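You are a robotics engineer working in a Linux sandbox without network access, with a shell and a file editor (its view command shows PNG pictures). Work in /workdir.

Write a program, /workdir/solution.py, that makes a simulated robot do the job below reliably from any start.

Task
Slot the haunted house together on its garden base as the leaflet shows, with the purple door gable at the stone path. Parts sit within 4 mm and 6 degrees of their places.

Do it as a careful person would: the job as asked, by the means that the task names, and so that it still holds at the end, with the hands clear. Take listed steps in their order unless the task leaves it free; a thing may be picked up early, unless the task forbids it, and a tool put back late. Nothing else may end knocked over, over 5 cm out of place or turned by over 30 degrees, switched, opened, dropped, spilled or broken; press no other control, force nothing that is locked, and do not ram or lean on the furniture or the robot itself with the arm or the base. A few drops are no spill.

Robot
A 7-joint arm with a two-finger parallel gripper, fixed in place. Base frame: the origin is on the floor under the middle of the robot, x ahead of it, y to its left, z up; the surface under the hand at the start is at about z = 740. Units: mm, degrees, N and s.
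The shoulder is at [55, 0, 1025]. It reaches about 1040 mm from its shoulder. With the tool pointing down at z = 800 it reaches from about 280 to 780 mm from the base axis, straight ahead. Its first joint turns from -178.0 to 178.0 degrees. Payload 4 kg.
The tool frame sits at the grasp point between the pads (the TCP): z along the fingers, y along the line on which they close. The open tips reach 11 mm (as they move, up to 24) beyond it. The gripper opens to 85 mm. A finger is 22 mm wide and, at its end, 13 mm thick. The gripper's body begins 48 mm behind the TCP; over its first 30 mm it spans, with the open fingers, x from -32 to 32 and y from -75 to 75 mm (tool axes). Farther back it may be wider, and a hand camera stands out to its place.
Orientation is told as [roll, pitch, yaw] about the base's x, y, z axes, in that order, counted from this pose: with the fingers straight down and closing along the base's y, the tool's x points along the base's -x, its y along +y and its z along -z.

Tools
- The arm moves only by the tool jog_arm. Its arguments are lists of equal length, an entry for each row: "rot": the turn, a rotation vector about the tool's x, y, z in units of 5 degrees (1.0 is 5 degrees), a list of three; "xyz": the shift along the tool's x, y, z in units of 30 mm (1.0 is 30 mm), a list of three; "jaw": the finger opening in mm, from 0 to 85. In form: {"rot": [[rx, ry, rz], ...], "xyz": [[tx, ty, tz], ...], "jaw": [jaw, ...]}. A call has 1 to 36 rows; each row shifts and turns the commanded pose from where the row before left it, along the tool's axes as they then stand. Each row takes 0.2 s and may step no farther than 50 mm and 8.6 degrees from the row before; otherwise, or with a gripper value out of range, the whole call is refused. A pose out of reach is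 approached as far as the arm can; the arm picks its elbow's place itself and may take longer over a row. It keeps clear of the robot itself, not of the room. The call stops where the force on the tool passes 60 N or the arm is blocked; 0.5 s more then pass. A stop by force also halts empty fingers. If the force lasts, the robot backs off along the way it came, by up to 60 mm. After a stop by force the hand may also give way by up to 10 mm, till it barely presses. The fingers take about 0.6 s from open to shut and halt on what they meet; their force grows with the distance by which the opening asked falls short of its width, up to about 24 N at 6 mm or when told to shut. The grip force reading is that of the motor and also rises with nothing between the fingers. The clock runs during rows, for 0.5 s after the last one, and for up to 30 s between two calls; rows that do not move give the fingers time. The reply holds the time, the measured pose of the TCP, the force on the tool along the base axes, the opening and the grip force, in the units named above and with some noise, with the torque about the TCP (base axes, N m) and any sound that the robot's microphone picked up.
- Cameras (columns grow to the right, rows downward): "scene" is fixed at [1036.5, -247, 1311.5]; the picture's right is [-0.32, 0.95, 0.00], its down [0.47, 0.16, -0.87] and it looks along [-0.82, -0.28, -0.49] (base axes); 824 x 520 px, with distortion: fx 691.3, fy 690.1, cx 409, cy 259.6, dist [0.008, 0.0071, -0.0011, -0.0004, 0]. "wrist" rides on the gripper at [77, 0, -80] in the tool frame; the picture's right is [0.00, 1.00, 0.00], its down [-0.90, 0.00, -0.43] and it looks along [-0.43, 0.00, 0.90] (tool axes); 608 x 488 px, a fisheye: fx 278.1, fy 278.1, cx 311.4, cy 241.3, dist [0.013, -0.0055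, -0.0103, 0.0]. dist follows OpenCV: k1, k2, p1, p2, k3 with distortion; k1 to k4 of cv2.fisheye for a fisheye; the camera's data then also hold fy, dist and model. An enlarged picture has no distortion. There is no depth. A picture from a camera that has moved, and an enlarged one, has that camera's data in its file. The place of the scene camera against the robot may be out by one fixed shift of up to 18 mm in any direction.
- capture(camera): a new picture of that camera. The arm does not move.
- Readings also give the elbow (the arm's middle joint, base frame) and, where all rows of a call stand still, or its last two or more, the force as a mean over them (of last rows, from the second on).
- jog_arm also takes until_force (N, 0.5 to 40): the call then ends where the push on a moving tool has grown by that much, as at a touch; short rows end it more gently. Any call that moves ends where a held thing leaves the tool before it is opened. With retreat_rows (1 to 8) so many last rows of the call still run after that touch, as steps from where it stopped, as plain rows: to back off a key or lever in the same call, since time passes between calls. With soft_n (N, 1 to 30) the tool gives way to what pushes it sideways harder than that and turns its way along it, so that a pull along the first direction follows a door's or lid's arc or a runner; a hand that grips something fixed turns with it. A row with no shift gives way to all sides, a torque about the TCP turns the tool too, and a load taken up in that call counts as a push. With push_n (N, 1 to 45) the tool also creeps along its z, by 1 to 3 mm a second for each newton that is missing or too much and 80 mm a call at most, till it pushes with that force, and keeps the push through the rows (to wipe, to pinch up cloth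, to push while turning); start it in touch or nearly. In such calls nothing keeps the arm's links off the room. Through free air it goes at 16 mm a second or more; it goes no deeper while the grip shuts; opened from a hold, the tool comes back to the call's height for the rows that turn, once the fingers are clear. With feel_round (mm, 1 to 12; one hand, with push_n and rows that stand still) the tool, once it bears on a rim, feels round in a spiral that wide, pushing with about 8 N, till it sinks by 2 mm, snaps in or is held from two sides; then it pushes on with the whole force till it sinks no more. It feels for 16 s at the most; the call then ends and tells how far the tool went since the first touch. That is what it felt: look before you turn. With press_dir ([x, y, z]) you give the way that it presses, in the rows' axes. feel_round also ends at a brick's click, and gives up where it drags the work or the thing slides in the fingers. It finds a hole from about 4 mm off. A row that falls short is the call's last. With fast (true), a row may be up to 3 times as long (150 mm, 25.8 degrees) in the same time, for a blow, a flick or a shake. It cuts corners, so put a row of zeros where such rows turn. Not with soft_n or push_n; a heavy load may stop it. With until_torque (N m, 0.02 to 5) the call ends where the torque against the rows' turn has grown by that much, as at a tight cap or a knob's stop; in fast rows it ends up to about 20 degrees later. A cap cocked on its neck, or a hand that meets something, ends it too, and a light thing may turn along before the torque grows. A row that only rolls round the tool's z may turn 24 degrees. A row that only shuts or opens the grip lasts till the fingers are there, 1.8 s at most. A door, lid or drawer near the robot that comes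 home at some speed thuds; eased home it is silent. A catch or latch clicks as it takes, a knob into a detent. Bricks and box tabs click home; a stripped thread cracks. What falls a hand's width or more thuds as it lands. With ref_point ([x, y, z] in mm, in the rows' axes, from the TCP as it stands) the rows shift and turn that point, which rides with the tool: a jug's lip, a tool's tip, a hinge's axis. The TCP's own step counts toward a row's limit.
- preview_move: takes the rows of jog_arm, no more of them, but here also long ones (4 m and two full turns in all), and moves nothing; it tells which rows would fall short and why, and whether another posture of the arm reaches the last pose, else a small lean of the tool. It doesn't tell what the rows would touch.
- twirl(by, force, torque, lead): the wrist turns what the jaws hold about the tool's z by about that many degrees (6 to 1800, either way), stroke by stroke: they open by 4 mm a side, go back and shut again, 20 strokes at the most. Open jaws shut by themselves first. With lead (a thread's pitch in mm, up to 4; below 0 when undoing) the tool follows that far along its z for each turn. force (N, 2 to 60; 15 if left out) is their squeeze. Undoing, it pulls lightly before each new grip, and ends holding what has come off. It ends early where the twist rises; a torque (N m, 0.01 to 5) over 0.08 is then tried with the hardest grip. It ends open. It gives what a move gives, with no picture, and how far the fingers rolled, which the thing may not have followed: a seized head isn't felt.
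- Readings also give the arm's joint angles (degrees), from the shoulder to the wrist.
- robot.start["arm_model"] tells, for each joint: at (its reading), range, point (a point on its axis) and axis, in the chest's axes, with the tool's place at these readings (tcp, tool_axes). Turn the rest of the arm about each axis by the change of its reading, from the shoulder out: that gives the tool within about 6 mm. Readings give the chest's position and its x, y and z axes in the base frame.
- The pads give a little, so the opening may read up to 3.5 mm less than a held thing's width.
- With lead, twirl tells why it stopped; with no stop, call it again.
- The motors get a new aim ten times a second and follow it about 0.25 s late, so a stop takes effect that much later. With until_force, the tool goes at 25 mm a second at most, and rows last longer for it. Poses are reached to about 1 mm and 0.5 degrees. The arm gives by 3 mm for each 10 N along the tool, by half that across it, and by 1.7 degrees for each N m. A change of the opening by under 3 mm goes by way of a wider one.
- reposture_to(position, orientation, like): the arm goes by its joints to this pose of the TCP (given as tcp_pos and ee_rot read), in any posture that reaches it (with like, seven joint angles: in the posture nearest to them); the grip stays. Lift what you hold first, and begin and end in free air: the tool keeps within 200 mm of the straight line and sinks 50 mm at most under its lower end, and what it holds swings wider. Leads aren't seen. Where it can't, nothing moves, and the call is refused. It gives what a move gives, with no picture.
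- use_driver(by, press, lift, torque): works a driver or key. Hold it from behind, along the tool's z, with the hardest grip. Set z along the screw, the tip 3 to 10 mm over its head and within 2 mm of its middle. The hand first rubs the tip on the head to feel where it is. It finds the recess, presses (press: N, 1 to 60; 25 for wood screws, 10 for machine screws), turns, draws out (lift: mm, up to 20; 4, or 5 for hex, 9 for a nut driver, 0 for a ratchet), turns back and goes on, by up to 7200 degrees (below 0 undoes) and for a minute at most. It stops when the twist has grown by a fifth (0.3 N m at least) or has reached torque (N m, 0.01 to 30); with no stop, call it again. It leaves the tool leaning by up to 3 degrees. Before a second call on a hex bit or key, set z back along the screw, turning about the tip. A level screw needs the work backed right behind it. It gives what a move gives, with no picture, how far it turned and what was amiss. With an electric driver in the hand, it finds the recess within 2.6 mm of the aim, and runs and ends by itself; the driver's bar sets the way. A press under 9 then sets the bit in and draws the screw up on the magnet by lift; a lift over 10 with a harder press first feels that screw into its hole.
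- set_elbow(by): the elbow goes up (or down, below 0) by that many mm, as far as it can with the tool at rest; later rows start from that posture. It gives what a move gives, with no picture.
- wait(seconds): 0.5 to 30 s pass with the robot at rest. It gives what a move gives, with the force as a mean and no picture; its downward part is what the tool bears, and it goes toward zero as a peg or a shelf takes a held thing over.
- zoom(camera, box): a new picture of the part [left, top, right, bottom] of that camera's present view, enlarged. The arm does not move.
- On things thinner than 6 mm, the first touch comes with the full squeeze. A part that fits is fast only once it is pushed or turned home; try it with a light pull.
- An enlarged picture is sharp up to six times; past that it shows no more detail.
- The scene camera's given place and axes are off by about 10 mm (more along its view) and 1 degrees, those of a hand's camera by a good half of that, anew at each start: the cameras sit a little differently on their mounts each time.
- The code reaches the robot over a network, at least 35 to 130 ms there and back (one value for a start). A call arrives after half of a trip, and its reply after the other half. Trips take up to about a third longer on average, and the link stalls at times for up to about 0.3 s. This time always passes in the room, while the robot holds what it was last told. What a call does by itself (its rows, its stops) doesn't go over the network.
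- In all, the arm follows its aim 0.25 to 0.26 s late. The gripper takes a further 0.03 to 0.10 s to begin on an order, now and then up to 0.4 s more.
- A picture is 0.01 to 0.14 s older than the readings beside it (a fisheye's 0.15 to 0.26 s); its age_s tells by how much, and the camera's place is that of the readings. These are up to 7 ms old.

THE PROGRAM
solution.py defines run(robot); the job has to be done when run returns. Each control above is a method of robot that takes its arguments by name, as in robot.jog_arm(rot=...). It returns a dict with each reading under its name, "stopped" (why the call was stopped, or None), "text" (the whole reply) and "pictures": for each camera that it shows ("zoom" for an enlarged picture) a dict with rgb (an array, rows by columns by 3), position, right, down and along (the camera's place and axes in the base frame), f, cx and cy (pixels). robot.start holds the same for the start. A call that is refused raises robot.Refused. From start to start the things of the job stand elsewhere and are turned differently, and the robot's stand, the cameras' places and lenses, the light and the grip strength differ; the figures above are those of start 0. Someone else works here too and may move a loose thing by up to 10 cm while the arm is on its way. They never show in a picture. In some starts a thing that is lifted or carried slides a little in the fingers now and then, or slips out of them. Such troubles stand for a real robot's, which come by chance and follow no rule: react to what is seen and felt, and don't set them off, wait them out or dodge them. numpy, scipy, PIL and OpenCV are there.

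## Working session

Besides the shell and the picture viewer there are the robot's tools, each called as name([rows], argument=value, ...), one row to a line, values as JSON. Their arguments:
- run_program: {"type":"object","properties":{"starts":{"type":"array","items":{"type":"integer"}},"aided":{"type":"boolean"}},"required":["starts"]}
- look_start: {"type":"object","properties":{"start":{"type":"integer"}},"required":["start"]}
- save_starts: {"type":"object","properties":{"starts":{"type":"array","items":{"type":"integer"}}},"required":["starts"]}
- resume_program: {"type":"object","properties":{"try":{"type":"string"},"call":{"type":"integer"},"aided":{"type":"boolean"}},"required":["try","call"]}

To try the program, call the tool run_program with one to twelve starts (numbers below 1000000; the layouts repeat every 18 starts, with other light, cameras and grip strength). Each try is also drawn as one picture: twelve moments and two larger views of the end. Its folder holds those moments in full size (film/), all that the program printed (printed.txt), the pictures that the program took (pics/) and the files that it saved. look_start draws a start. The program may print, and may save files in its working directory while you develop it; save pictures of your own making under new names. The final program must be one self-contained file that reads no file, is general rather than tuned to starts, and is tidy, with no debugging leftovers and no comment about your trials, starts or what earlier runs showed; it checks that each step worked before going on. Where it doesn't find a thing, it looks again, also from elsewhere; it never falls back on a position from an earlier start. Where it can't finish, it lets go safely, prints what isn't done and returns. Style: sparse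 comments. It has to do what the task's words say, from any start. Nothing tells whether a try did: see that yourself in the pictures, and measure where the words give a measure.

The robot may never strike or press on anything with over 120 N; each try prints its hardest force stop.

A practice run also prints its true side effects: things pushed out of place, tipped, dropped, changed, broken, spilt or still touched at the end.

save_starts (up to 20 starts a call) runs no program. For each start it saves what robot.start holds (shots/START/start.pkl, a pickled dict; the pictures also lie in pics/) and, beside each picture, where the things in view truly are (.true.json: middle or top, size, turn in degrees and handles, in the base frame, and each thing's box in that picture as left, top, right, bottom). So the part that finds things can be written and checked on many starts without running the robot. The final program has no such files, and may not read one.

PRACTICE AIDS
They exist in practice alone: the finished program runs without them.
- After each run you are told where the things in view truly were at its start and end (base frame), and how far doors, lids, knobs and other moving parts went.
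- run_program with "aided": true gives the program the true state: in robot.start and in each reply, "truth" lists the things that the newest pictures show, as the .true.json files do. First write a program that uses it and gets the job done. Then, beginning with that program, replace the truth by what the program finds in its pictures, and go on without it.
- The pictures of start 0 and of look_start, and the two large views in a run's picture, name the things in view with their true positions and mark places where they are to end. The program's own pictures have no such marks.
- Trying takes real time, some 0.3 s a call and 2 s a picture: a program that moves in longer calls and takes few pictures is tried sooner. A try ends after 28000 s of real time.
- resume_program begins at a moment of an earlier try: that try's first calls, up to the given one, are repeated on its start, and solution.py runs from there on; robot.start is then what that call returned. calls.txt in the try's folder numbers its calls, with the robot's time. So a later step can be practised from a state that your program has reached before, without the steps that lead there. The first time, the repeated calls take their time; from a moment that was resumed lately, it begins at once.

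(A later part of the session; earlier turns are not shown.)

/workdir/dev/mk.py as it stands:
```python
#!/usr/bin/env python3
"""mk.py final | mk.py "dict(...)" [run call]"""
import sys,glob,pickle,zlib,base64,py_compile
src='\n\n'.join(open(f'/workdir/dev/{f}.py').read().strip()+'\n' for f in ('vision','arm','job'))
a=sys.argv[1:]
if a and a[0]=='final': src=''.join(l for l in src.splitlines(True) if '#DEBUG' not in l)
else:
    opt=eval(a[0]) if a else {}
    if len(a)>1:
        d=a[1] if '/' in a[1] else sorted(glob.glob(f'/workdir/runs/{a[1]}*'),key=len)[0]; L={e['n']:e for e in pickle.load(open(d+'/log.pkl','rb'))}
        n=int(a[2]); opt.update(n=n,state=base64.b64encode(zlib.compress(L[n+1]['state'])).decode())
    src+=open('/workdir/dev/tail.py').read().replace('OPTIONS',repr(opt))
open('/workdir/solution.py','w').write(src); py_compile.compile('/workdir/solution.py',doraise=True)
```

```bash
cd /workdir; sed -n 270,296p dev/job.py; echo ......; sed -n 520,801p dev/job.py
```

```text
        """The poses at which these views may show a part, the likeliest first."""
        rest = [thing for thing in self.world if thing is not part]
        known, fits, decoys, best = [thing for thing in rest if isinstance(thing, Part)], [], [], 0
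        expected = [part.T] + [place.stand.T @ place.local for place in self.places(part)]
        while best < 0.55 and len(decoys) < radius / 60:
            guesses = hunt(views, part.kind, known, self.relief(part), centre, radius, decoys)
            guesses += [(guesses[0][0], T) for T in expected if not decoys]
            decoys.append(carry(guesses[0][1], part.middle))
            for score, part.local in guesses:
                share = fit(views, part, rest + [part], [8, 8, 8, 12, 12, 12], [6, 4, 3, 2, 1.5, 1])
                fits += [(share + score, part.local)] * int(share > 0.3)
                best = max(best, share)
                TRACE.append((share, score, part.local))  #DEBUG
            print(f'hunt {part.kind}', ' '.join(f'{a:.2f}+{b:.2f}' for a, b, _ in TRACE[-len(guesses):]))  #DEBUG
        return [T for _, T in sorted(fits, key=SCORE, reverse=True)]

    def locate(self, part):
        """Finds a part that was dropped or is not as it was left, and notes how it stands or lies."""
        centre = np.r_[part.hinge[:2, 3], self.table - 2]
        for radius in (150, 240, 400):
            views = [self.picture() for _ in self.circle(centre, 0.9 * radius)]
            for stand in self.world:
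                before = stand.local
                if not isinstance(stand, Part) and self.refine(stand, views, (14, 5)) < 0.5:
                    stand.local = before
            for part.local in self.sightings(part, views, centre, radius)[:2]:
                self.world.append(part)
......
        if spot is None or arm.stretch(stand.T @ spot) > REACH:
            raise Trouble(f'the {stand.kind} is out of reach')
        print('slide', stand.kind, shift.round(1), vector_of(spot @ inv(DOWN)).round())  #DEBUG
        arm.jaw = 0
        if self.approach(stand, spot, 70):
            if arm.creep(raised(stand.T @ spot, -5), 3, 4) and arm.T[2, 3] < (stand.T @ spot)[2, 3] + 6:
                goal = pose(shift * (1 + 3 / norm(shift))) @ arm.aim
                arm.jog([arm.aim] * 4 + arm.path(arm.aim, goal, max(2, norm(shift) / 30), eased=False), push_n=6)
                stand.local = pose(shift) @ stand.local
            arm.move(raised(arm.aim, 15), 8)
            arm.travel(self.over(arm.aim))
            self.relocate(stand)
        return True

    def headroom(self, part, T):
        """How far the tool has to rise from T for the fingertips to be well clear of a part."""
        return carry(inv(upward(T)) @ part.T, part.corners)[:, 2].max() + 36

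    def reach_for(self, kind):
        """Plans a move and brings the open hand over the part."""
        for _ in range(10):
            part, grasp, place = self.plan(kind)
            if not grasp:
                return part, None, None
            stand, take = part.parent or part, way_in(part, part.T, grasp)
            if (self.draw_near(place.stand, raised(place.stand.T @ place.local @ grasp.tool, place.depth + 12))
                    or self.draw_near(stand, raised(take, 20))):
                continue
            self.arm.jaw = grasp.opening
            if self.approach(stand, inv(stand.T) @ take, self.headroom(part, take)):
                return part, grasp, place
        raise Trouble(f'the {kind} could not be approached')

    def drag(self, part):
        """Slides a part that the hand has no room to take, with the fingertips behind it or on it."""
        arm, options = self.arm, list(self.drags(part)) if part.stage == LOOSE and part.misses < 8 else []
        if not options:
            raise Stuck(f'there is no room for the hand at the {part.kind}')
        _, T, press, shift = min(options, key=COST)
        print('drag', part.kind, len(options), round(_), 'press', press, shift.round(), vector_of(inv(part.hinge) @ T @ pose((0, 0, 25)) @ inv(DOWN)).round())  #DEBUG
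        part.misses, arm.jaw = part.misses + 1, 0
        arm.travel(self.over(lifted(T, 40)))
        if not arm.creep(lifted(T, 25), 4):
            arm.creep(lifted(T, -8), 1.5, 2)
        print('  touch', (arm.T - T)[:3, 3].round(1))  #DEBUG
        self.lose(part)
        if arm.T[2, 3] < T[2, 3] + 20:
            goal = pose(shift * (1 + 6 / norm(shift))) @ arm.aim
            arm.jog([arm.aim] * 3 + arm.path(arm.aim, goal, 1.1, eased=False), push_n=press)
            print('  dragged', (arm.T - T)[:3, 3].round(1), arm.now['contact_force'])  #DEBUG
            part.local = pose(shift) @ part.local
        arm.move(lifted(arm.aim, 25), 8)

    def pick(self, part, grasp):
        """Takes a part with the open hand that is over it, and lifts it a little."""
        arm, self.grasp, goal = self.arm, grasp, way_in(part, part.T, grasp)
        above = lifted(goal, 0 if grasp.way == FACES else 7)
        blocked = arm.creep(above, 6)
        if not blocked:
            arm.settle(above, within=0.8, tries=5)
            if grasp.way != FACES and arm.creep(lifted(arm.aim, -9), 2, 1):
                blocked = (inv(goal) @ arm.T)[2, 3] < -3 - part.misses
                arm.aim = lifted(arm.aim, max((tip_of(grasp.opening) - tip_of(grasp.width)) * goal[2, 2] - 0.7, 0))
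        print('  at grip', blocked, vector_of(inv(goal) @ arm.T).round(2), arm.now['contact_force'])  #DEBUG
        if not blocked and grasp.way == SCOOP:
            arm.follow([pose(-(SCOOP_RUN + 2) * part.T[:3, 2]) @ raised(goal, (arm.T - goal)[2, 3] + 0.5)])
            arm.grip(0)
            print('  pinch', arm.now['opening'], arm.now['gripper_force'], arm.now['contact_force'])  #DEBUG
            hook(self, part)  #DEBUG
            shift = pose(arm.aim[:3, 3] - scooping(part, part.T, grasp, 0.1)[:3, 3])
            arm.jog([shift @ scooping(part, part.T, grasp, share) for share in np.r_[0.15:1.05:12j]])
            part.local = arm.aim @ inv(grasp.tool)
        if not blocked:
            arm.grip(grasp.width - 9 if grasp.way == EDGES else 0)
        if blocked or not self.gripping():
            part.misses += 1
            self.lose(part)
            raise Trouble(f'the grip missed the {part.kind}')
        print('  grip', arm.now['opening'], arm.now['gripper_force'], arm.now['contact_force'])  #DEBUG
        self.held, self.origin = part, Place(part.parent, part.local, SLOT_DEPTH, part.stage)
        part.put(part.T, arm)
        self.square_in_pads()
        self.first_hold = part.local
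        self.measure_hold(moved=grasp.way == SCOOP)
        self.first_hold = part.local
        arm.creep(lifted(arm.aim, 17), 8, 4)
        self.measure_hold()
        if self.origin.stand and norm(carry(part.local @ inv(self.first_hold), (0, 0, 0))) > 8:
            raise Trouble(f'the {part.kind} slid in the fingers')

    def square_in_pads(self):
        """Puts the held part in the nearest pose that the flat pads allow."""
        hold = self.held.local
        k = np.argmax(abs(hold[1, :3]))
        square = np.cross(hold[:3, k] * np.sign(hold[1, k]), (0, 1, 0))
        centre = carry(hold, self.grasp.tool[:3, 3])
        self.held.local = pose(centre * (1, 0, 1), np.degrees(square)) @ pose(-centre) @ hold

    def gripping(self):
        return abs(self.arm.now['opening'] - self.grasp.width) < min(0.14 * self.grasp.width + 1.5, 6)

    def check_grip(self):
        if not self.gripping():
            raise Trouble(f'the {self.held.kind} slipped')

    def measure_hold(self, moved=True):
        """Measures where the part is in the fingers, allowing for a slide since it was gripped."""
        self.check_grip()
        arm, part, before = self.arm, self.held, self.held.T
        seen = carry(before, part.corners[(carry(part.local, part.corners)[:, 0] > 5) | (self.grasp.way == EDGES)])
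        view, holds = self.picture(np.vstack([seen, seen - (0, 0, 15)])), [part.local]
        hinge, reaches, within = upward(arm.T), [1.8, 1, 0.6, 0.5], 0.45
        if self.grasp.way == EDGES:
            hinge, slack, reaches = arm.T @ pose((0, 0, tip_of(self.grasp.width))), [2, 0.5, 1, 2, 4, 3], [4, 2, 1, 0.7]
        elif part.kind == 'roof':
            slack = [3] * 6
        else:
            slack, within = [0.3, 0.3, 3, 0.3, 0.3, 0.3] if moved else [1, 0.3, 0.2, 0.3, 0.3, 0.3], 0.1
        if moved and self.grasp.way != EDGES:
            bite = 25 - carry(self.first_hold, part.corners)[:, 2].min()
            holds = [inv(arm.T) @ lifted(arm.T, -slide) @ self.first_hold for slide in np.arange(-8, bite, 4)]
        aside = [pose((x, 0, 0)) @ hold for hold in holds for x in (-7, 7)]
        loose, fits = (np.maximum(slack, [4, 0, 4, 0, 6, 0]), [4, 2, 1, 0.5]), [(0.35, part.local)]
        for doubt, enough, guesses, freedom in ((0, 0.8, holds, (slack, reaches)), (0.06, 0.5, holds, loose), (0.15, 0, aside, loose)):
            for part.local in guesses:
                share = fit([view], part, self.world, *freedom, hinge, within=within)
                fits.append((share - doubt - 0.004 * norm(carry(part.T, part.middle) - carry(before, part.middle)), part.local))
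            share, part.local = max(fits, key=SCORE)
            if share > enough:
                break
        print(f'  hold {share:.2f}', len(fits), np.round([f[0] for f in fits][:16], 2), vector_of(inv(hinge) @ part.T @ inv(before) @ hinge).round(2))  #DEBUG
        hook(self, part)  #DEBUG

    def insert(self, place):
        """Lowers the held part into a place until it is both felt and seen to be at the bottom."""
        arm, part, stand = self.arm, self.held, place.stand
        nudges, near, doubt = [0, 0, 0.8, -0.8, 1.5, -1.5], False, 0
        for _ in range(10):
            self.check_grip()
            near = self.relocate(stand) if near else self.approach(stand, place.local @ inv(part.local), place.depth + 12)
            if not near:
                continue
            self.measure_hold()
            goal = stand.T @ place.local @ pose((0, nudges.pop(0), 0)) @ inv(part.local)
            entry = raised(goal, place.depth + 3)
            if arm.stretch(entry) > REACH + 4:
                raise Trouble(f'the place of the {part.kind} is out of reach')
            if not arm.creep(entry, 4):
                arm.settle(entry, carry(part.local, foot_of(part, place)))
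            print('  entry', shortfall(part, place).round(2), turn_of(inv(stand.T @ place.local) @ part.T).round(2))  #DEBUG
            bottom = raised(arm.aim, goal[2, 3] - arm.T[2, 3])
            touched = place.depth > 30 and arm.creep(raised(bottom, 12), 4, 3) or arm.creep(raised(bottom, -7), 4, 1.5)
            print('  down', touched, shortfall(part, place).round(2), arm.now['contact_force'])  #DEBUG
            if touched:
                near = self.relocate(stand)
                self.measure_hold()
                miss = shortfall(part, place)
                print('  seated', near, miss.round(2))  #DEBUG
                # The depth of the hold is seen least well, so a shortfall that repeats is put down to that.
                if near and norm(miss[:2]) < 3 + doubt / 2 and -7 < miss[2] < 5.5 + doubt:
                    return
                doubt = 3 if miss[2] < 8.5 else 0
            arm.move(raised(arm.aim, max(place.depth + 10 - shortfall(part, place)[2], 3)), 8)
            if not nudges:
                break
        raise Trouble(f'the {part.kind} would not go in')

    def release(self):
        arm, part = self.arm, self.held
        part.put(part.T, None)
        self.held = None
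        arm.grip(min(self.grasp.opening, arm.now['opening'] + 20))
        arm.move(arm.drawn_in(lifted(arm.aim, max(self.headroom(part, arm.aim) + 4, 10)), REACH), 15)

    def leave_in(self, place):
        """Lets go of the part and checks that it stays."""
        arm, part = self.arm, self.held
        self.release()
        part.parent, part.local, part.stage = place.stand, place.local, place.stage
        across = part.T[:3, 1] * np.sign(part.T[:3, 1] @ (arm.shoulder - part.T[:3, 3]))
        upright = flat(*part.hinge[:3, 3], bearing(arm.aim[:, 1]) + 90) @ DOWN
        arm.travel(self.over(pose(60 * across) @ (upright if tilt_of(arm.aim) > 33 else arm.aim)))
        self.relocate(place.stand)
        share = fit([self.close_up(part)], part, self.world, [1, 1, 1, 1.5, 1.5, 1], [3, 1.5, 1, 1])
        print(f'  check {share:.2f}', vector_of(inv(place.local) @ part.local).round(2))  #DEBUG
        if share > 0.45 and part.sits_in(place):
            part.local = place.local
        else:
            self.lose(part)

    def lay(self, place):
        """Carries a fallen part low over the table, and lays it down to be found and taken anew."""
        arm, part = self.arm, self.held
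        goal = place.stand.T @ place.local @ inv(part.local)
        height = self.arch(arm.aim, goal, part, part.local, self.grasp.opening, self.relief(part))
        corners = [arm.aim, raised(arm.aim, height), raised(goal, height)]
        arm.follow([arm.drawn_in(T, REACH) for a, b in zip(corners, corners[1:]) for T in arm.path(a, b, 25)])
        arm.creep(raised(goal, 8), 4)
        arm.creep(raised(goal, -5), 2, 1.5)
        print('  laid', height, shortfall(part, place).round(2), arm.now['opening'])  #DEBUG
        self.release()
        part.laid += 1
        self.lose(part)

    def lose(self, part):
        part.put(part.T, None)
        self.world.remove(part)
        self.lost, self.held, part.stage = part, None, LOOSE

    def empty_hand(self):
        """Puts a part that is still held back where it came from, and takes the open hand up."""
        arm, part = self.arm, self.held
        if part and self.origin.stand and self.gripping():
            try:
                if norm(shortfall(part, self.origin)) > 4:
                    self.insert(self.origin)
                return self.leave_in(self.origin)
            except Trouble as trouble:
                print(f'Setting the {part.kind} down:', trouble)
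        if self.held and arm.now['opening'] > arm.jaw + 2:
            back = (self.origin.stand.T if self.origin.stand else np.eye(4)) @ self.origin.local @ inv(self.first_hold)
            arm.travel(self.over(back))
            arm.creep(arm.drawn_in(raised(back, -3), REACH), 4, 3)
            self.release()
            self.lose(part)
        elif self.held:
            self.lose(part)
        if self.grasp and arm.jaw < self.grasp.width:
            arm.grip(min(arm.now['opening'] + 20, 85))
        arm.travel(self.over(arm.aim))

    def undone(self):
        seated = [part.kind for part in self.parts if part.stage == SEATED]
        return [kind for i, kind in enumerate(STEPS) if STEPS[:i + 1].count(kind) > seated.count(kind)]

    def advance(self):
        """Does the next thing: a part that has gone astray is found and brought back first."""
        if self.held or self.lost:
            self.empty_hand()
        if self.lost:
            return self.locate(self.lost)
        part, grasp, place = self.reach_for(self.undone()[0])
        if not grasp:
            return self.drag(part)
        self.pick(part, grasp)
        if grasp.way == EDGES:
            return self.lay(place)
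        self.insert(place)
        self.leave_in(place)

    def assemble(self):
        setbacks = 0
        for _ in range(90):
            if not self.undone() or setbacks > 24:
                return
            try:
                self.advance()
            except Stuck:
                raise
            except Trouble as trouble:
                print('Setback:', trouble)
                setbacks += 1

    def withdraw(self):
        """Sets down what is held, and takes the hand clear."""
        for _ in range(3):
            try:
                self.empty_hand()
                return self.overlook(self.base.T[:3, 3], -150, 0, 0, height=260)
            except Trouble as trouble:
                print('Setback:', trouble)


def run(robot):
    job = Job(robot)
    try:
        job.survey()
        job.assemble()
    except Trouble as trouble:
        print('Stopped:', trouble)
    job.withdraw()
    print('Not in place: ' + ', '.join(job.undone()) if job.undone() else 'The house is together.')
```

```bash
cd /workdir; cat dev/arm.py; cat dev/chk.py; cat /tmp/sub.py
```

```text
# ---------------------------------------------------------------- moving

DOWN = pose(turn=(180, 0, 0))
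REACH = 730.0
GIVE = np.array([0.15, 0.15, 0.3])


class Trouble(Exception):
    """A step did not work."""


class Stuck(Trouble):
    """A step did not work, and another try would not help."""


def tilt_of(T):
    return np.degrees(np.arccos(np.clip(-T[2, 2], -1, 1)))


def upward(T):
    """A frame at the tool whose y is the tool's and whose z is as near to straight up as the pads allow."""
    x = np.cross(T[:3, 1], (0, 0, 1))
    frame = T.copy()
    frame[:3, 0], frame[:3, 2] = x / norm(x), np.cross(x / norm(x), T[:3, 1])
    return frame


def lifted(T, height):
    return pose(height * upward(T)[:3, 2]) @ T


class Arm:
    def __init__(self, robot):
        self.robot, self.now = robot, robot.start
        self.offset = np.zeros(3)
        self.jaw = min(85.0, self.now['opening'])
        self.aim = self.T
        model = self.now['arm_model']
        self.shoulder = np.array([*model['point'][0][:2], 0]) + self.now['chest position']
        self.hand = norm(np.subtract(model['tcp'], model['point'][5]))
        self.links = norm(np.diff(model['point'][1::2], axis=0))
        self.lens = inv(self.T) @ View(self.now['pictures']['wrist'], None).given

    @property
    def T(self):
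        """The measured pose of the tool, in the frame in which the wrist camera's place is given."""
        T = pose(self.now['tcp_pos'] + self.offset)
        T[:3, :3] = Rotation.from_euler('xyz', self.now['ee_rot'], degrees=True).as_matrix() @ np.diag([-1, 1, -1])
        return T

    def align(self, tools, lenses):
        """Separates the camera's place on the hand from the offset between the two readings."""
        A = np.vstack([np.c_[T[:3, :3], np.eye(3)] for T in tools] + [np.c_[np.zeros((3, 3)), 0.1 * np.eye(3)]])
        b = np.concatenate([L[:3, 3] - T[:3, 3] for T, L in zip(tools, lenses)] + [np.zeros(3)])
        x = np.linalg.lstsq(A, b, rcond=None)[0]
        self.lens[:3, 3] = x[:3]
        self.offset = self.offset + x[3:]
        self.aim = pose(x[3:]) @ self.aim

    def stretch(self, T):
        return norm(T[:3, 3] - self.hand * T[:3, 2] - self.shoulder)

    def bend(self, T):
        """The angle between the forearm and the tool, with the elbow up."""
        wrist = T[:3, 3] - self.hand * T[:3, 2] - self.shoulder
        upper, fore, span = *self.links, norm(wrist)
        slope = np.arcsin(wrist[2] / span) - np.arccos(np.clip((span ** 2 + fore ** 2 - upper ** 2) / (2 * span * fore), -1, 1))
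        return np.degrees(np.arccos(np.r_[np.cos(slope) * wrist[:2] / norm(wrist[:2]), np.sin(slope)] @ T[:3, 2]))

    def twist(self, T):
        """How far the wrist is rolled from having the camera on the far side."""
        return wrap(bearing(T[:, 1]) + 90 - bearing(T[:3, 3] - self.shoulder))

    def drawn_in(self, T, limit=REACH - 8):
        """T, brought towards the robot as far as the arm's length and the wrist's bend demand."""
        wrist = T[:3, 3] - self.hand * T[:3, 2] - self.shoulder
        inward = np.r_[-wrist[:2] / norm(wrist[:2]), 0]
        T = pose(inward * max(norm(wrist[:2]) - np.sqrt(max(limit ** 2 - wrist[2] ** 2, 0)), 0)) @ T
        while self.bend(T) > 114 and self.stretch(T) > 400:
            T = pose(2 * inward) @ T
        return T

    def rows(self, poses):
        steps = [inv(a) @ b for a, b in zip([self.aim] + poses, poses)]
        return dict(rot=[(turn_of(s) / 5).tolist() for s in steps], xyz=[(s[:3, 3] / 30).tolist() for s in steps],
                    jaw=[float(self.jaw)] * len(steps))

    def can_pass(self, poses):
        legs = [self.path(a, b, 200, eased=False) for a, b in zip([self.aim] + poses, poses)]
        try:
            reply = self.robot.preview_move(**self.rows([T for leg in legs for T in leg[::-1][::len(leg) // 6 + 1][::-1]]))
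        except self.robot.Refused:
            return False
        print('    preview', reply['text'][:150])  #DEBUG
        return 'fall short' not in reply['text']

    def jog(self, poses, **options):
        """Runs through these poses. Returns why it stopped, if it did."""
        for k in range(0, len(poses), 36):
            chain = [self.aim] + poses[k:k + 36]
            self.now = self.robot.jog_arm(**self.rows(chain[1:]), **options)
            stop, self.aim = self.now['stopped'], chain[-1]
            if not stop and 'out of reach' in self.now['text']:
                stop = 'at the limit of its reach'
            if 'push_n' in options:
                self.aim = self.T @ pose(-GIVE * (self.now['contact_force'] @ self.T[:3, :3]))
            elif stop and 'as much as was asked' in stop:
                line = np.linspace(chain[0][:3, 3], chain[-1][:3, 3], 1000)
                self.aim = pose(line[norm(line - self.T[:3, 3]).argmin()] - self.aim[:3, 3]) @ self.aim
            elif stop or norm(self.T[:3, 3] - self.aim[:3, 3]) > 8:
                self.aim = self.T
            if stop:
                return stop
        return None

    def path(self, a, b, step, eased=True):
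        """Poses from a to b, rolling the way that keeps the wrist off its stop."""
        swing = self.twist(b) - self.twist(a) + wrap(bearing(b[:3, 3] - self.shoulder) - bearing(a[:3, 3] - self.shoulder))
        rest = turn_of(inv(a) @ flat(0, 0, 0, -swing) @ b)
        n = max(norm(b[:3, 3] - a[:3, 3]) / step, (abs(swing) + norm(rest)) / 8)
        n = int(n * 1.25 + 3 if eased else n + 1)
        speed = np.minimum(1, np.minimum(np.arange(n) + 0.3, np.arange(n)[::-1] + 0.1) / 1.7) if eased else np.ones(n)
        poses = []
        for t in np.cumsum(speed) / speed.sum():
            T = flat(0, 0, 0, t * swing) @ a @ pose(turn=t * rest)
            T[:3, 3] = a[:3, 3] + t * (b[:3, 3] - a[:3, 3])
            poses.append(T)
        return poses

    def follow(self, poses):
        stop = self.jog(poses + poses[-1:])
        if stop:
            raise Trouble('the arm was ' + stop)

    def move(self, T, step=30):
        self.follow(self.path(self.aim, T, step))

    def travel(self, T):
        """Rises to the height of T and goes across, or goes across first if T is lower."""
        rise = T[2, 3] - self.aim[2, 3]
        corner = raised(self.aim, rise) if rise > 0 else raised(T, -rise)
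        legs = [(self.aim, corner), (corner, T)] if abs(rise) > 4 else [(self.aim, T)]
        limit = max(REACH - 8, min(self.stretch(self.aim), REACH), min(self.stretch(T), REACH))
        self.follow([self.drawn_in(P, limit) for a, b in legs for P in self.path(a, b, 40)])

    def creep(self, T, force, step=5):
        """Goes straight to T unless something is touched first. Returns whether it was."""
        stop = self.jog(self.path(self.aim, T, step, eased=False), until_force=force)
        if stop and 'as much as was asked' not in stop:
            raise Trouble('the arm was ' + stop)
        return bool(stop)

    def settle(self, T, point=(0, 0, 0), within=0.6, tries=8):
        """Brings a point that rides with the tool to where T puts it."""
        for attempt in range(tries):
            askew = inv(T) @ self.T
            askew[:3, 3] = 0
            goal = T if norm(turn_of(askew)) > 0.6 else T @ pose(point - carry(askew, point))
            miss = carry(self.T, point) - carry(T, point)
            if norm(turn_of(askew)) < 0.6 and norm(miss[:2]) < within * (1 + attempt / 8) and abs(miss[2]) < 1.5:
                return
            if attempt:
                slip = inv(self.aim) @ self.T
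                self.aim = self.aim @ pose(0.5 * slip[:3, 3], turn_of(slip) * (abs(turn_of(slip)) > 0.33))
            if self.jog(self.path(self.aim, goal, 5, eased=False) + [goal @ pose((0, 0, 0.02))], until_force=5):
                return

    def straighten(self):
        """Leaves a posture with the shoulder thrown back or the elbow swung out."""
        joints = self.now['joint angles']
        if joints[1] < 0 or abs(joints[2]) > 50:
            way = bearing(self.T[:3, 3] - self.shoulder)
            T = flat(*self.shoulder[:2], 1080, way) @ flat(420, 0, 0) @ DOWN
            turn = Rotation.from_matrix(T[:3, :3] @ np.diag([-1, 1, -1])).as_euler('xyz', degrees=True)
            try:
                self.now = self.robot.reposture_to(position=T[:3, 3].tolist(), orientation=turn.tolist(),
                                                   like=[float(way), 15, 0, 85, 0, 80, 0])
                self.aim = self.T
            except self.robot.Refused as refusal:
                print('Keeping the first posture:', refusal)

    def grip(self, opening):
        self.jaw = opening
        self.jog([self.aim])
        return self.now['opening']


"""chk.py < lines 'start | base x y z yaw | door ... ' as pasted from the truth printout"""
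import sys,re,numpy as np
SEAT={'window gable':[(-28,56,811)],'door gable':[(-28,-20,811)],'ghost':[(60,-48,778)],'bare tree':[(68,30,796)],'house roof':[(-28,18,860)],'house side':[(-70,18,791),(14,18,791)]}
for line in sys.stdin:
    if not line.strip(): continue
    items=[(m[1].strip(),np.array(eval(m[2])),float(m[3])) for m in re.finditer(r'([a-z ]+) middle (\[[^\]]*\]), turned (-?[\d.]+)',line)]
    _,b,a=[i for i in items if i[0]=='garden base'][0]; c,s=np.cos(np.radians(a)),np.sin(np.radians(a)); worst=(0,''); wa=0; n=0
    for k,p,y in items:
        if k in SEAT:
            d=p-b; q=np.array([c*d[0]+s*d[1],-s*d[0]+c*d[1],p[2]]); e=min(np.linalg.norm(q-t) for t in SEAT[k]); n+=1
            per=180 if k in('house side','house roof') else 360
            da=abs((y-a-(90 if k=='house side' else 0)+per/2)%per-per/2); worst=max(worst,(e,k)); wa=max(wa,da)
    print(line.split()[0],n,'parts; worst',round(worst[0],1),'mm',worst[1],wa,'deg')
def sub(f,a,b,n=1):
    f='/workdir/dev/'+f+'.py'; s=open(f).read(); assert s.count(a)>=1,(f,a); assert n==0 or s.count(a)==n,(f,a,s.count(a)); open(f,'w').write(s.replace(a,b))
```

```bash
cd /workdir; cp dev/job.py dev/job_v11.py; cp dev/vision.py dev/vision_v11.py; cp dev/arm.py dev/arm_v11.py; python3 dev/mk.py "dict(drops=['window gable','door gable','side','roof'])" && echo built; df -h /workdir | tail -1
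```

```text
built
/dev/vda        252G  8.1G   74G  10% /
```

run_program(starts=[244,245,246,247,248,249,250,251], aided=true)

```text
start 244: the program ran to its end; ended at 874 s after 446 calls; force stops 0; side effects: none; picture: runs/032_start244/film.png
truly, at the start (base frame, mm): garden base middle [189.0, -659.0, 748.0], turned -91.0 degrees; door gable middle [375.0, -615.0, 811.0], turned 151.0 degrees; window gable middle [20.0, -620.0, 811.0], turned -177.0 degrees; bare tree middle [16.0, -545.0, 796.0], turned -177.0 degrees; ghost middle [447.0, -484.0, 778.0], turned 151.0 degrees; house side middle [411.0, -550.0, 779.0], turned 151.0 degrees; house side middle [12.0, -470.0, 779.0], turned -177.0 degrees; house roof middle [209.0, -436.0, 789.0], turned 11.0 degrees; slotted block middle [16.0, -545.0, 748.0], turned -177.0 degrees
truly, at the end (base frame, mm): garden base middle [189.0, -660.0, 748.0], turned -91.0 degrees; door gable middle [169.0, -631.0, 811.0], turned 89.0 degrees; window gable middle [245.0, -632.0, 811.0], turned 89.0 degrees; bare tree middle [218.0, -728.0, 796.0], turned -91.0 degrees; ghost middle [140.0, -719.0, 778.0], turned -91.0 degrees; house side middle [208.0, -590.0, 791.0], turned 179.0 degrees; house side middle [206.0, -674.0, 791.0], turned -1.0 degrees; house roof middle [208.0, -632.0, 860.0], turned -91.0 degrees; slotted block middle [16.0, -545.0, 748.0], turned -177.0 degrees; slotted block middle [411.0, -550.0, 748.0], turned 151.0 degrees
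[27 64s] DROP window gable 1 0.81 [ 245. -634.  903.]
[29 66s] Setback: the window gable slipped
[164 362s] DROP door gable 0 0.65 [ 373. -612.  905.]
[166 365s] Setback: the door gable slipped
[243 499s] DROP side 1 0.43 [ 266. -583.  891.]
[245 501s] Setback: the side slipped
[335 666s] DROP roof 1 0.34 [ 210. -536.  891.]
[337 668s] Setback: the roof slipped
[446 874s] The house is together.
real 1322 cpu 273

start 245: the program ran to its end; ended at 1148 s after 570 calls; force stops 0; side effects: none; picture: runs/032_start245/film.png
truly, at the start (base frame, mm): garden base middle [318.0, -609.0, 748.0], turned -169.0 degrees; door gable middle [510.0, -610.0, 811.0], turned 180.0 degrees; window gable middle [127.0, -556.0, 811.0], turned -173.0 degrees; bare tree middle [118.0, -482.0, 796.0], turned -173.0 degrees; ghost middle [510.0, -460.0, 778.0], turned 180.0 degrees; house side middle [510.0, -535.0, 779.0], turned 180.0 degrees; house side middle [109.0, -407.0, 779.0], turned -173.0 degrees; house roof middle [517.0, -359.0, 789.0], turned -6.0 degrees; slotted block middle [118.0, -482.0, 748.0], turned -173.0 degrees; slotted block middle [510.0, -535.0, 748.0], turned -180.0 degrees
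truly, at the end (base frame, mm): garden base middle [321.0, -612.0, 748.0], turned -169.0 degrees; door gable middle [345.0, -587.0, 811.0], turned -169.0 degrees; window gable middle [359.0, -662.0, 811.0], turned 11.0 degrees; bare tree middle [260.0, -655.0, 796.0], turned -168.0 degrees; ghost middle [253.0, -577.0, 778.0], turned -169.0 degrees; house side middle [393.0, -617.0, 791.0], turned 101.0 degrees; house side middle [311.0, -632.0, 791.0], turned -79.0 degrees; house roof middle [352.0, -625.0, 860.0], turned 11.0 degrees; slotted block middle [118.0, -484.0, 748.0], turned -173.0 degrees; slotted block middle [510.0, -536.0, 748.0], turned 180.0 degrees
[27 56s] DROP window gable 1 0.52 [ 332. -620.  903.]
[29 58s] Setback: the window gable slipped
[127 297s] Setback: the arm was stopped in row 18: the held thing left the tool; the commanded pose is now the measured one
[262 591s] Setback: the door gable slid in the fingers
[278 616s] DROP door gable 1 0.7 [ 348. -588.  903.]
[280 618s] Setback: the door gable slipped
[344 748s] DROP side 1 0.17 [ 162. -467.  891.]
[346 751s] Setback: the side slipped
[434 904s] DROP roof 1 0.43 [ 390. -538.  892.]
[436 907s] Setback: the roof slipped
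[570 1148s] The house is together.
real 1780 cpu 414

start 246: the program ran to its end; ended at 770 s after 393 calls; force stops 0; side effects: none; picture: runs/032_start246/film.png
truly, at the start (base frame, mm): garden base middle [314.0, -562.0, 748.0], turned -178.0 degrees; door gable middle [564.0, -568.0, 811.0], turned -160.0 degrees; window gable middle [116.0, -576.0, 811.0], turned 175.0 degrees; bare tree middle [123.0, -501.0, 796.0], turned 175.0 degrees; ghost middle [514.0, -427.0, 778.0], turned -160.0 degrees; house side middle [539.0, -498.0, 779.0], turned -160.0 degrees; house side middle [129.0, -427.0, 779.0], turned 175.0 degrees; house roof middle [286.0, -397.0, 789.0], turned -170.0 degrees; slotted block middle [123.0, -501.0, 748.0], turned 175.0 degrees; slotted block middle [539.0, -498.0, 748.0], turned -160.0 degrees; leaflet middle [261.0, -811.0, 873.0], turned -177.0 degrees
truly, at the end (base frame, mm): garden base middle [312.0, -565.0, 748.0], turned -177.0 degrees; door gable middle [339.0, -544.0, 811.0], turned -177.0 degrees; window gable middle [343.0, -619.0, 811.0], turned 3.0 degrees; bare tree middle [246.0, -599.0, 796.0], turned -177.0 degrees; ghost middle [249.0, -521.0, 778.0], turned -177.0 degrees; house side middle [299.0, -584.0, 791.0], turned 93.0 degrees; house side middle [383.0, -579.0, 791.0], turned 93.0 degrees; house roof middle [341.0, -582.0, 860.0], turned 3.0 degrees; slotted block middle [123.0, -502.0, 748.0], turned 175.0 degrees; slotted block middle [539.0, -498.0, 748.0], turned -161.0 degrees; leaflet middle [261.0, -811.0, 873.0], turned -178.0 degrees
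[25 53s] DROP window gable 1 0.88 [ 337. -603.  902.]
[27 56s] Setback: the window gable slipped
[127 293s] DROP door gable 1 0.24 [ 425. -543.  904.]
[129 295s] Setback: the door gable slipped
[190 409s] DROP side 2 0.5 [ 299. -580.  847.]
[192 411s] Setback: the side slipped
[282 567s] DROP roof 1 0.15 [ 318. -486.  893.]
[284 570s] Setback: the roof slipped
[393 770s] The house is together.
real 1170 cpu 245

start 247: the program ran to its end; ended at 944 s after 478 calls; force stops 0; side effects: none; picture: runs/032_start247/film.png
truly, at the start (base frame, mm): garden base middle [224.0, -608.0, 748.0], turned 174.0 degrees; door gable middle [425.0, -582.0, 811.0], turned 175.0 degrees; window gable middle [7.0, -584.0, 811.0], turned 177.0 degrees; bare tree middle [11.0, -509.0, 796.0], turned 177.0 degrees; ghost middle [439.0, -433.0, 778.0], turned 175.0 degrees; house side middle [432.0, -508.0, 779.0], turned 175.0 degrees; house side middle [15.0, -434.0, 779.0], turned 177.0 degrees; house roof middle [199.0, -409.0, 789.0], turned -82.0 degrees; slotted block middle [432.0, -508.0, 748.0], turned 175.0 degrees; slotted block middle [11.0, -509.0, 748.0], turned 177.0 degrees; tea light middle [635.0, -400.0, 759.0], turned 0.0 degrees
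truly, at the end (base frame, mm): garden base middle [224.0, -608.0, 748.0], turned 174.0 degrees; door gable middle [254.0, -591.0, 811.0], turned 174.0 degrees; window gable middle [245.0, -667.0, 811.0], turned 173.0 degrees; bare tree middle [152.0, -630.0, 796.0], turned 174.0 degrees; ghost middle [170.0, -554.0, 778.0], turned 174.0 degrees; house side middle [208.0, -625.0, 791.0], turned 83.0 degrees; house side middle [291.0, -634.0, 791.0], turned -96.0 degrees; house roof middle [250.0, -629.0, 860.0], turned 174.0 degrees; slotted block middle [11.0, -510.0, 748.0], turned 177.0 degrees; slotted block middle [432.0, -507.0, 748.0], turned 175.0 degrees; leaflet middle [181.0, -843.0, 873.0], turned 171.0 degrees
[27 58s] DROP window gable 1 0.72 [ 245. -649.  904.]
[29 60s] Setback: the window gable slipped
[87 180s] DROP door gable 2 0.71 [ 254. -585.  779.]
[117 228s] DROP side 0 0.65 [ 434. -510.  893.]
[119 230s] Setback: the side slipped
[247 498s] DROP roof 1 0.6 [ 235. -589.  892.]
[249 500s] Setback: the roof slipped
[397 796s] Setback: the ghost would not go in
[478 944s] The house is together.
real 1506 cpu 317

start 248: the program ran to its end; ended at 749 s after 367 calls; force stops 0; side effects: none; picture: runs/032_start248/film.png
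truly, at the start (base frame, mm): garden base middle [321.0, -604.0, 748.0], turned 97.0 degrees; door gable middle [536.0, -565.0, 811.0], turned 172.0 degrees; window gable middle [119.0, -618.0, 811.0], turned 179.0 degrees; bare tree middle [120.0, -543.0, 796.0], turned 179.0 degrees; ghost middle [557.0, -416.0, 778.0], turned 172.0 degrees; house side middle [546.0, -491.0, 779.0], turned 172.0 degrees; house side middle [122.0, -468.0, 779.0], turned 179.0 degrees; house roof middle [364.0, -399.0, 789.0], turned -74.0 degrees; short leg middle [-204.0, -631.0, 775.0], turned 0.0 degrees; slotted block middle [120.0, -543.0, 748.0], turned 179.0 degrees; short leg middle [-204.0, -677.0, 775.0], turned 0.0 degrees; long leg middle [-196.0, -723.0, 777.0], turned 0.0 degrees; leg block middle [-200.0, -700.0, 751.0], turned 180.0 degrees; long leg middle [-196.0, -769.0, 777.0], turned 0.0 degrees
truly, at the end (base frame, mm): garden base middle [313.0, -580.0, 748.0], turned 97.0 degrees; door gable middle [336.0, -606.0, 811.0], turned 97.0 degrees; window gable middle [261.0, -615.0, 811.0], turned -83.0 degrees; bare tree middle [274.0, -517.0, 796.0], turned 97.0 degrees; ghost middle [353.0, -515.0, 778.0], turned 98.0 degrees; house side middle [293.0, -569.0, 791.0], turned 7.0 degrees; house side middle [304.0, -652.0, 791.0], turned -173.0 degrees; house roof middle [299.0, -610.0, 860.0], turned -83.0 degrees; slotted block middle [120.0, -541.0, 748.0], turned 179.0 degrees; slotted block middle [546.0, -491.0, 748.0], turned 172.0 degrees
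[25 54s] Setback: the arm was stopped in row 9: the held thing left the tool; the commanded pose is now the measured one
[85 182s] DROP door gable 1 0.47 [ 408. -611.  906.]
[87 185s] Setback: the door gable slipped
[147 299s] DROP side 1 0.61 [ 322. -582.  892.]
[149 302s] Setback: the side slipped
[287 600s] DROP roof 2 0.52 [ 295. -613.  831.]
[367 749s] The house is together.
real 1171 cpu 232

start 249: the program ran to its end; ended at 1780 s after 746 calls; force stops 0; side effects: none; picture: runs/032_start249/film.png
truly, at the start (base frame, mm): garden base middle [262.0, -656.0, 748.0], turned -168.0 degrees; door gable middle [522.0, -638.0, 811.0], turned -161.0 degrees; window gable middle [50.0, -631.0, 811.0], turned 178.0 degrees; bare tree middle [53.0, -557.0, 796.0], turned 178.0 degrees; ghost middle [473.0, -496.0, 778.0], turned -161.0 degrees; house side middle [498.0, -567.0, 779.0], turned -161.0 degrees; house side middle [56.0, -482.0, 779.0], turned 178.0 degrees; house roof middle [242.0, -446.0, 789.0], turned -19.0 degrees
truly, at the end (base frame, mm): garden base middle [248.0, -637.0, 748.0], turned -175.0 degrees; door gable middle [274.0, -615.0, 811.0], turned -175.0 degrees; window gable middle [281.0, -690.0, 811.0], turned -175.0 degrees; bare tree middle [183.0, -672.0, 796.0], turned -175.0 degrees; ghost middle [185.0, -594.0, 778.0], turned -175.0 degrees; house side middle [236.0, -656.0, 791.0], turned -85.0 degrees; house side middle [319.0, -649.0, 791.0], turned 95.0 degrees; house roof middle [291.0, -505.0, 772.0], turned 33.0 degrees; slotted block middle [53.0, -555.0, 748.0], turned 177.0 degrees; slotted block middle [485.0, -535.0, 748.0], turned -161.0 degrees; leaflet middle [256.0, -899.0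, 873.0], turned 173.0 degrees
[39 84s] DROP window gable 1 0.24 [ 173. -634.  903.]
[41 86s] Setback: the window gable slipped
[152 302s] DROP door gable 1 0.79 [ 283. -606.  904.]
[154 304s] Setback: the door gable slipped
[218 426s] DROP side 1 0.72 [ 273. -636.  891.]
[220 428s] Setback: the side slipped
[499 1102s] DROP roof 1 0.74 [ 275. -633.  893.]
[501 1104s] Setback: the roof slipped
[686 1665s] DROP gave up roof
[686 1665s] Setback: debug cap
[746 1780s] The house is together.
real 2419 cpu 661

start 250: the program ran to its end; ended at 1316 s after 570 calls; force stops 0; side effects: none; picture: runs/032_start250/film.png
truly, at the start (base frame, mm): garden base middle [266.0, -669.0, 748.0], turned -170.0 degrees; door gable middle [459.0, -625.0, 811.0], turned 159.0 degrees; window gable middle [52.0, -687.0, 811.0], turned 180.0 degrees; bare tree middle [52.0, -612.0, 796.0], turned 180.0 degrees; ghost middle [512.0, -484.0, 778.0], turned 159.0 degrees; house side middle [485.0, -555.0, 779.0], turned 159.0 degrees; house side middle [52.0, -537.0, 779.0], turned 180.0 degrees; house roof middle [296.0, -475.0, 789.0], turned -164.0 degrees; slotted block middle [485.0, -555.0, 748.0], turned 159.0 degrees
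truly, at the end (base frame, mm): garden base middle [257.0, -628.0, 748.0], turned -166.0 degrees; door gable middle [280.0, -602.0, 811.0], turned -166.0 degrees; window gable middle [298.0, -675.0, 811.0], turned 14.0 degrees; bare tree middle [199.0, -674.0, 796.0], turned -166.0 degrees; ghost middle [187.0, -597.0, 778.0], turned -166.0 degrees; house side middle [329.0, -628.0, 791.0], turned 104.0 degrees; house side middle [248.0, -649.0, 791.0], turned -76.0 degrees; house roof middle [225.0, -422.0, 786.0], turned -163.0 degrees; slotted block middle [52.0, -611.0, 748.0], turned -180.0 degrees; slotted block middle [484.0, -553.0, 748.0], turned 159.0 degrees
[38 88s] DROP window gable 1 0.68 [ 292. -629.  902.]
[40 90s] Setback: the window gable slipped
[219 498s] DROP door gable 1 0.29 [ 351. -596.  902.]
[221 500s] Setback: the door gable slipped
[320 726s] DROP side 1 0.86 [ 247. -647.  892.]
[322 728s] Setback: the side slipped
[451 995s] DROP roof 1 0.44 [ 292. -630.  891.]
[453 997s] Setback: the roof slipped
[515 1186s] DROP gave up roof
[515 1186s] Setback: the roof was not found again
[570 1316s] The house is together.
real 1850 cpu 469

start 251: the program ran to its end; ended at 1766 s after 820 calls; force stops 0; side effects: none; picture: runs/032_start251/film.png
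truly, at the start (base frame, mm): garden base middle [204.0, -652.0, 748.0], turned 174.0 degrees; door gable middle [408.0, -631.0, 811.0], turned 161.0 degrees; window gable middle [19.0, -675.0, 811.0], turned -176.0 degrees; bare tree middle [14.0, -600.0, 796.0], turned -176.0 degrees; ghost middle [457.0, -490.0, 778.0], turned 161.0 degrees; house side middle [432.0, -560.0, 779.0], turned 161.0 degrees; house side middle [8.0, -525.0, 779.0], turned -176.0 degrees; house roof middle [243.0, -455.0, 789.0], turned -157.0 degrees; slotted block middle [14.0, -600.0, 748.0], turned -176.0 degrees
truly, at the end (base frame, mm): garden base middle [208.0, -656.0, 748.0], turned 174.0 degrees; door gable middle [239.0, -639.0, 811.0], turned 174.0 degrees; window gable middle [230.0, -714.0, 811.0], turned 174.0 degrees; bare tree middle [138.0, -678.0, 796.0], turned 174.0 degrees; ghost middle [154.0, -601.0, 778.0], turned 174.0 degrees; house side middle [193.0, -672.0, 791.0], turned 84.0 degrees; house side middle [277.0, -681.0, 791.0], turned -96.0 degrees; house roof middle [235.0, -677.0, 860.0], turned 174.0 degrees; slotted block middle [14.0, -599.0, 748.0], turned -176.0 degrees; slotted block middle [434.0, -564.0, 748.0], turned 162.0 degrees; leaflet middle [243.0, -910.0, 873.0], turned -166.0 degrees
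[27 54s] DROP window gable 0 0.87 [  20. -653.  903.]
[29 56s] Setback: the window gable slipped
[64 136s] Setback: the arm was stopped in row 1: the held thing left the tool; the commanded pose is now the measured one
[124 252s] DROP door gable 1 0.38 [ 260. -636.  905.]
[126 254s] Setback: the door gable slipped
[183 399s] Setback: the grip missed the door gable
[315 695s] Setback: the side slid in the fingers
[365 763s] DROP side 1 0.13 [ 364. -593.  893.]
[367 765s] Setback: the side slipped
[456 920s] DROP roof 1 0.66 [ 226. -602.  892.]
[458 922s] Setback: the roof slipped
[691 1470s] Setback: the arm was stopped in row 13: the held thing left the tool; the commanded pose is now the measured one
[820 1766s] The house is together.
real 2468 cpu 607
```

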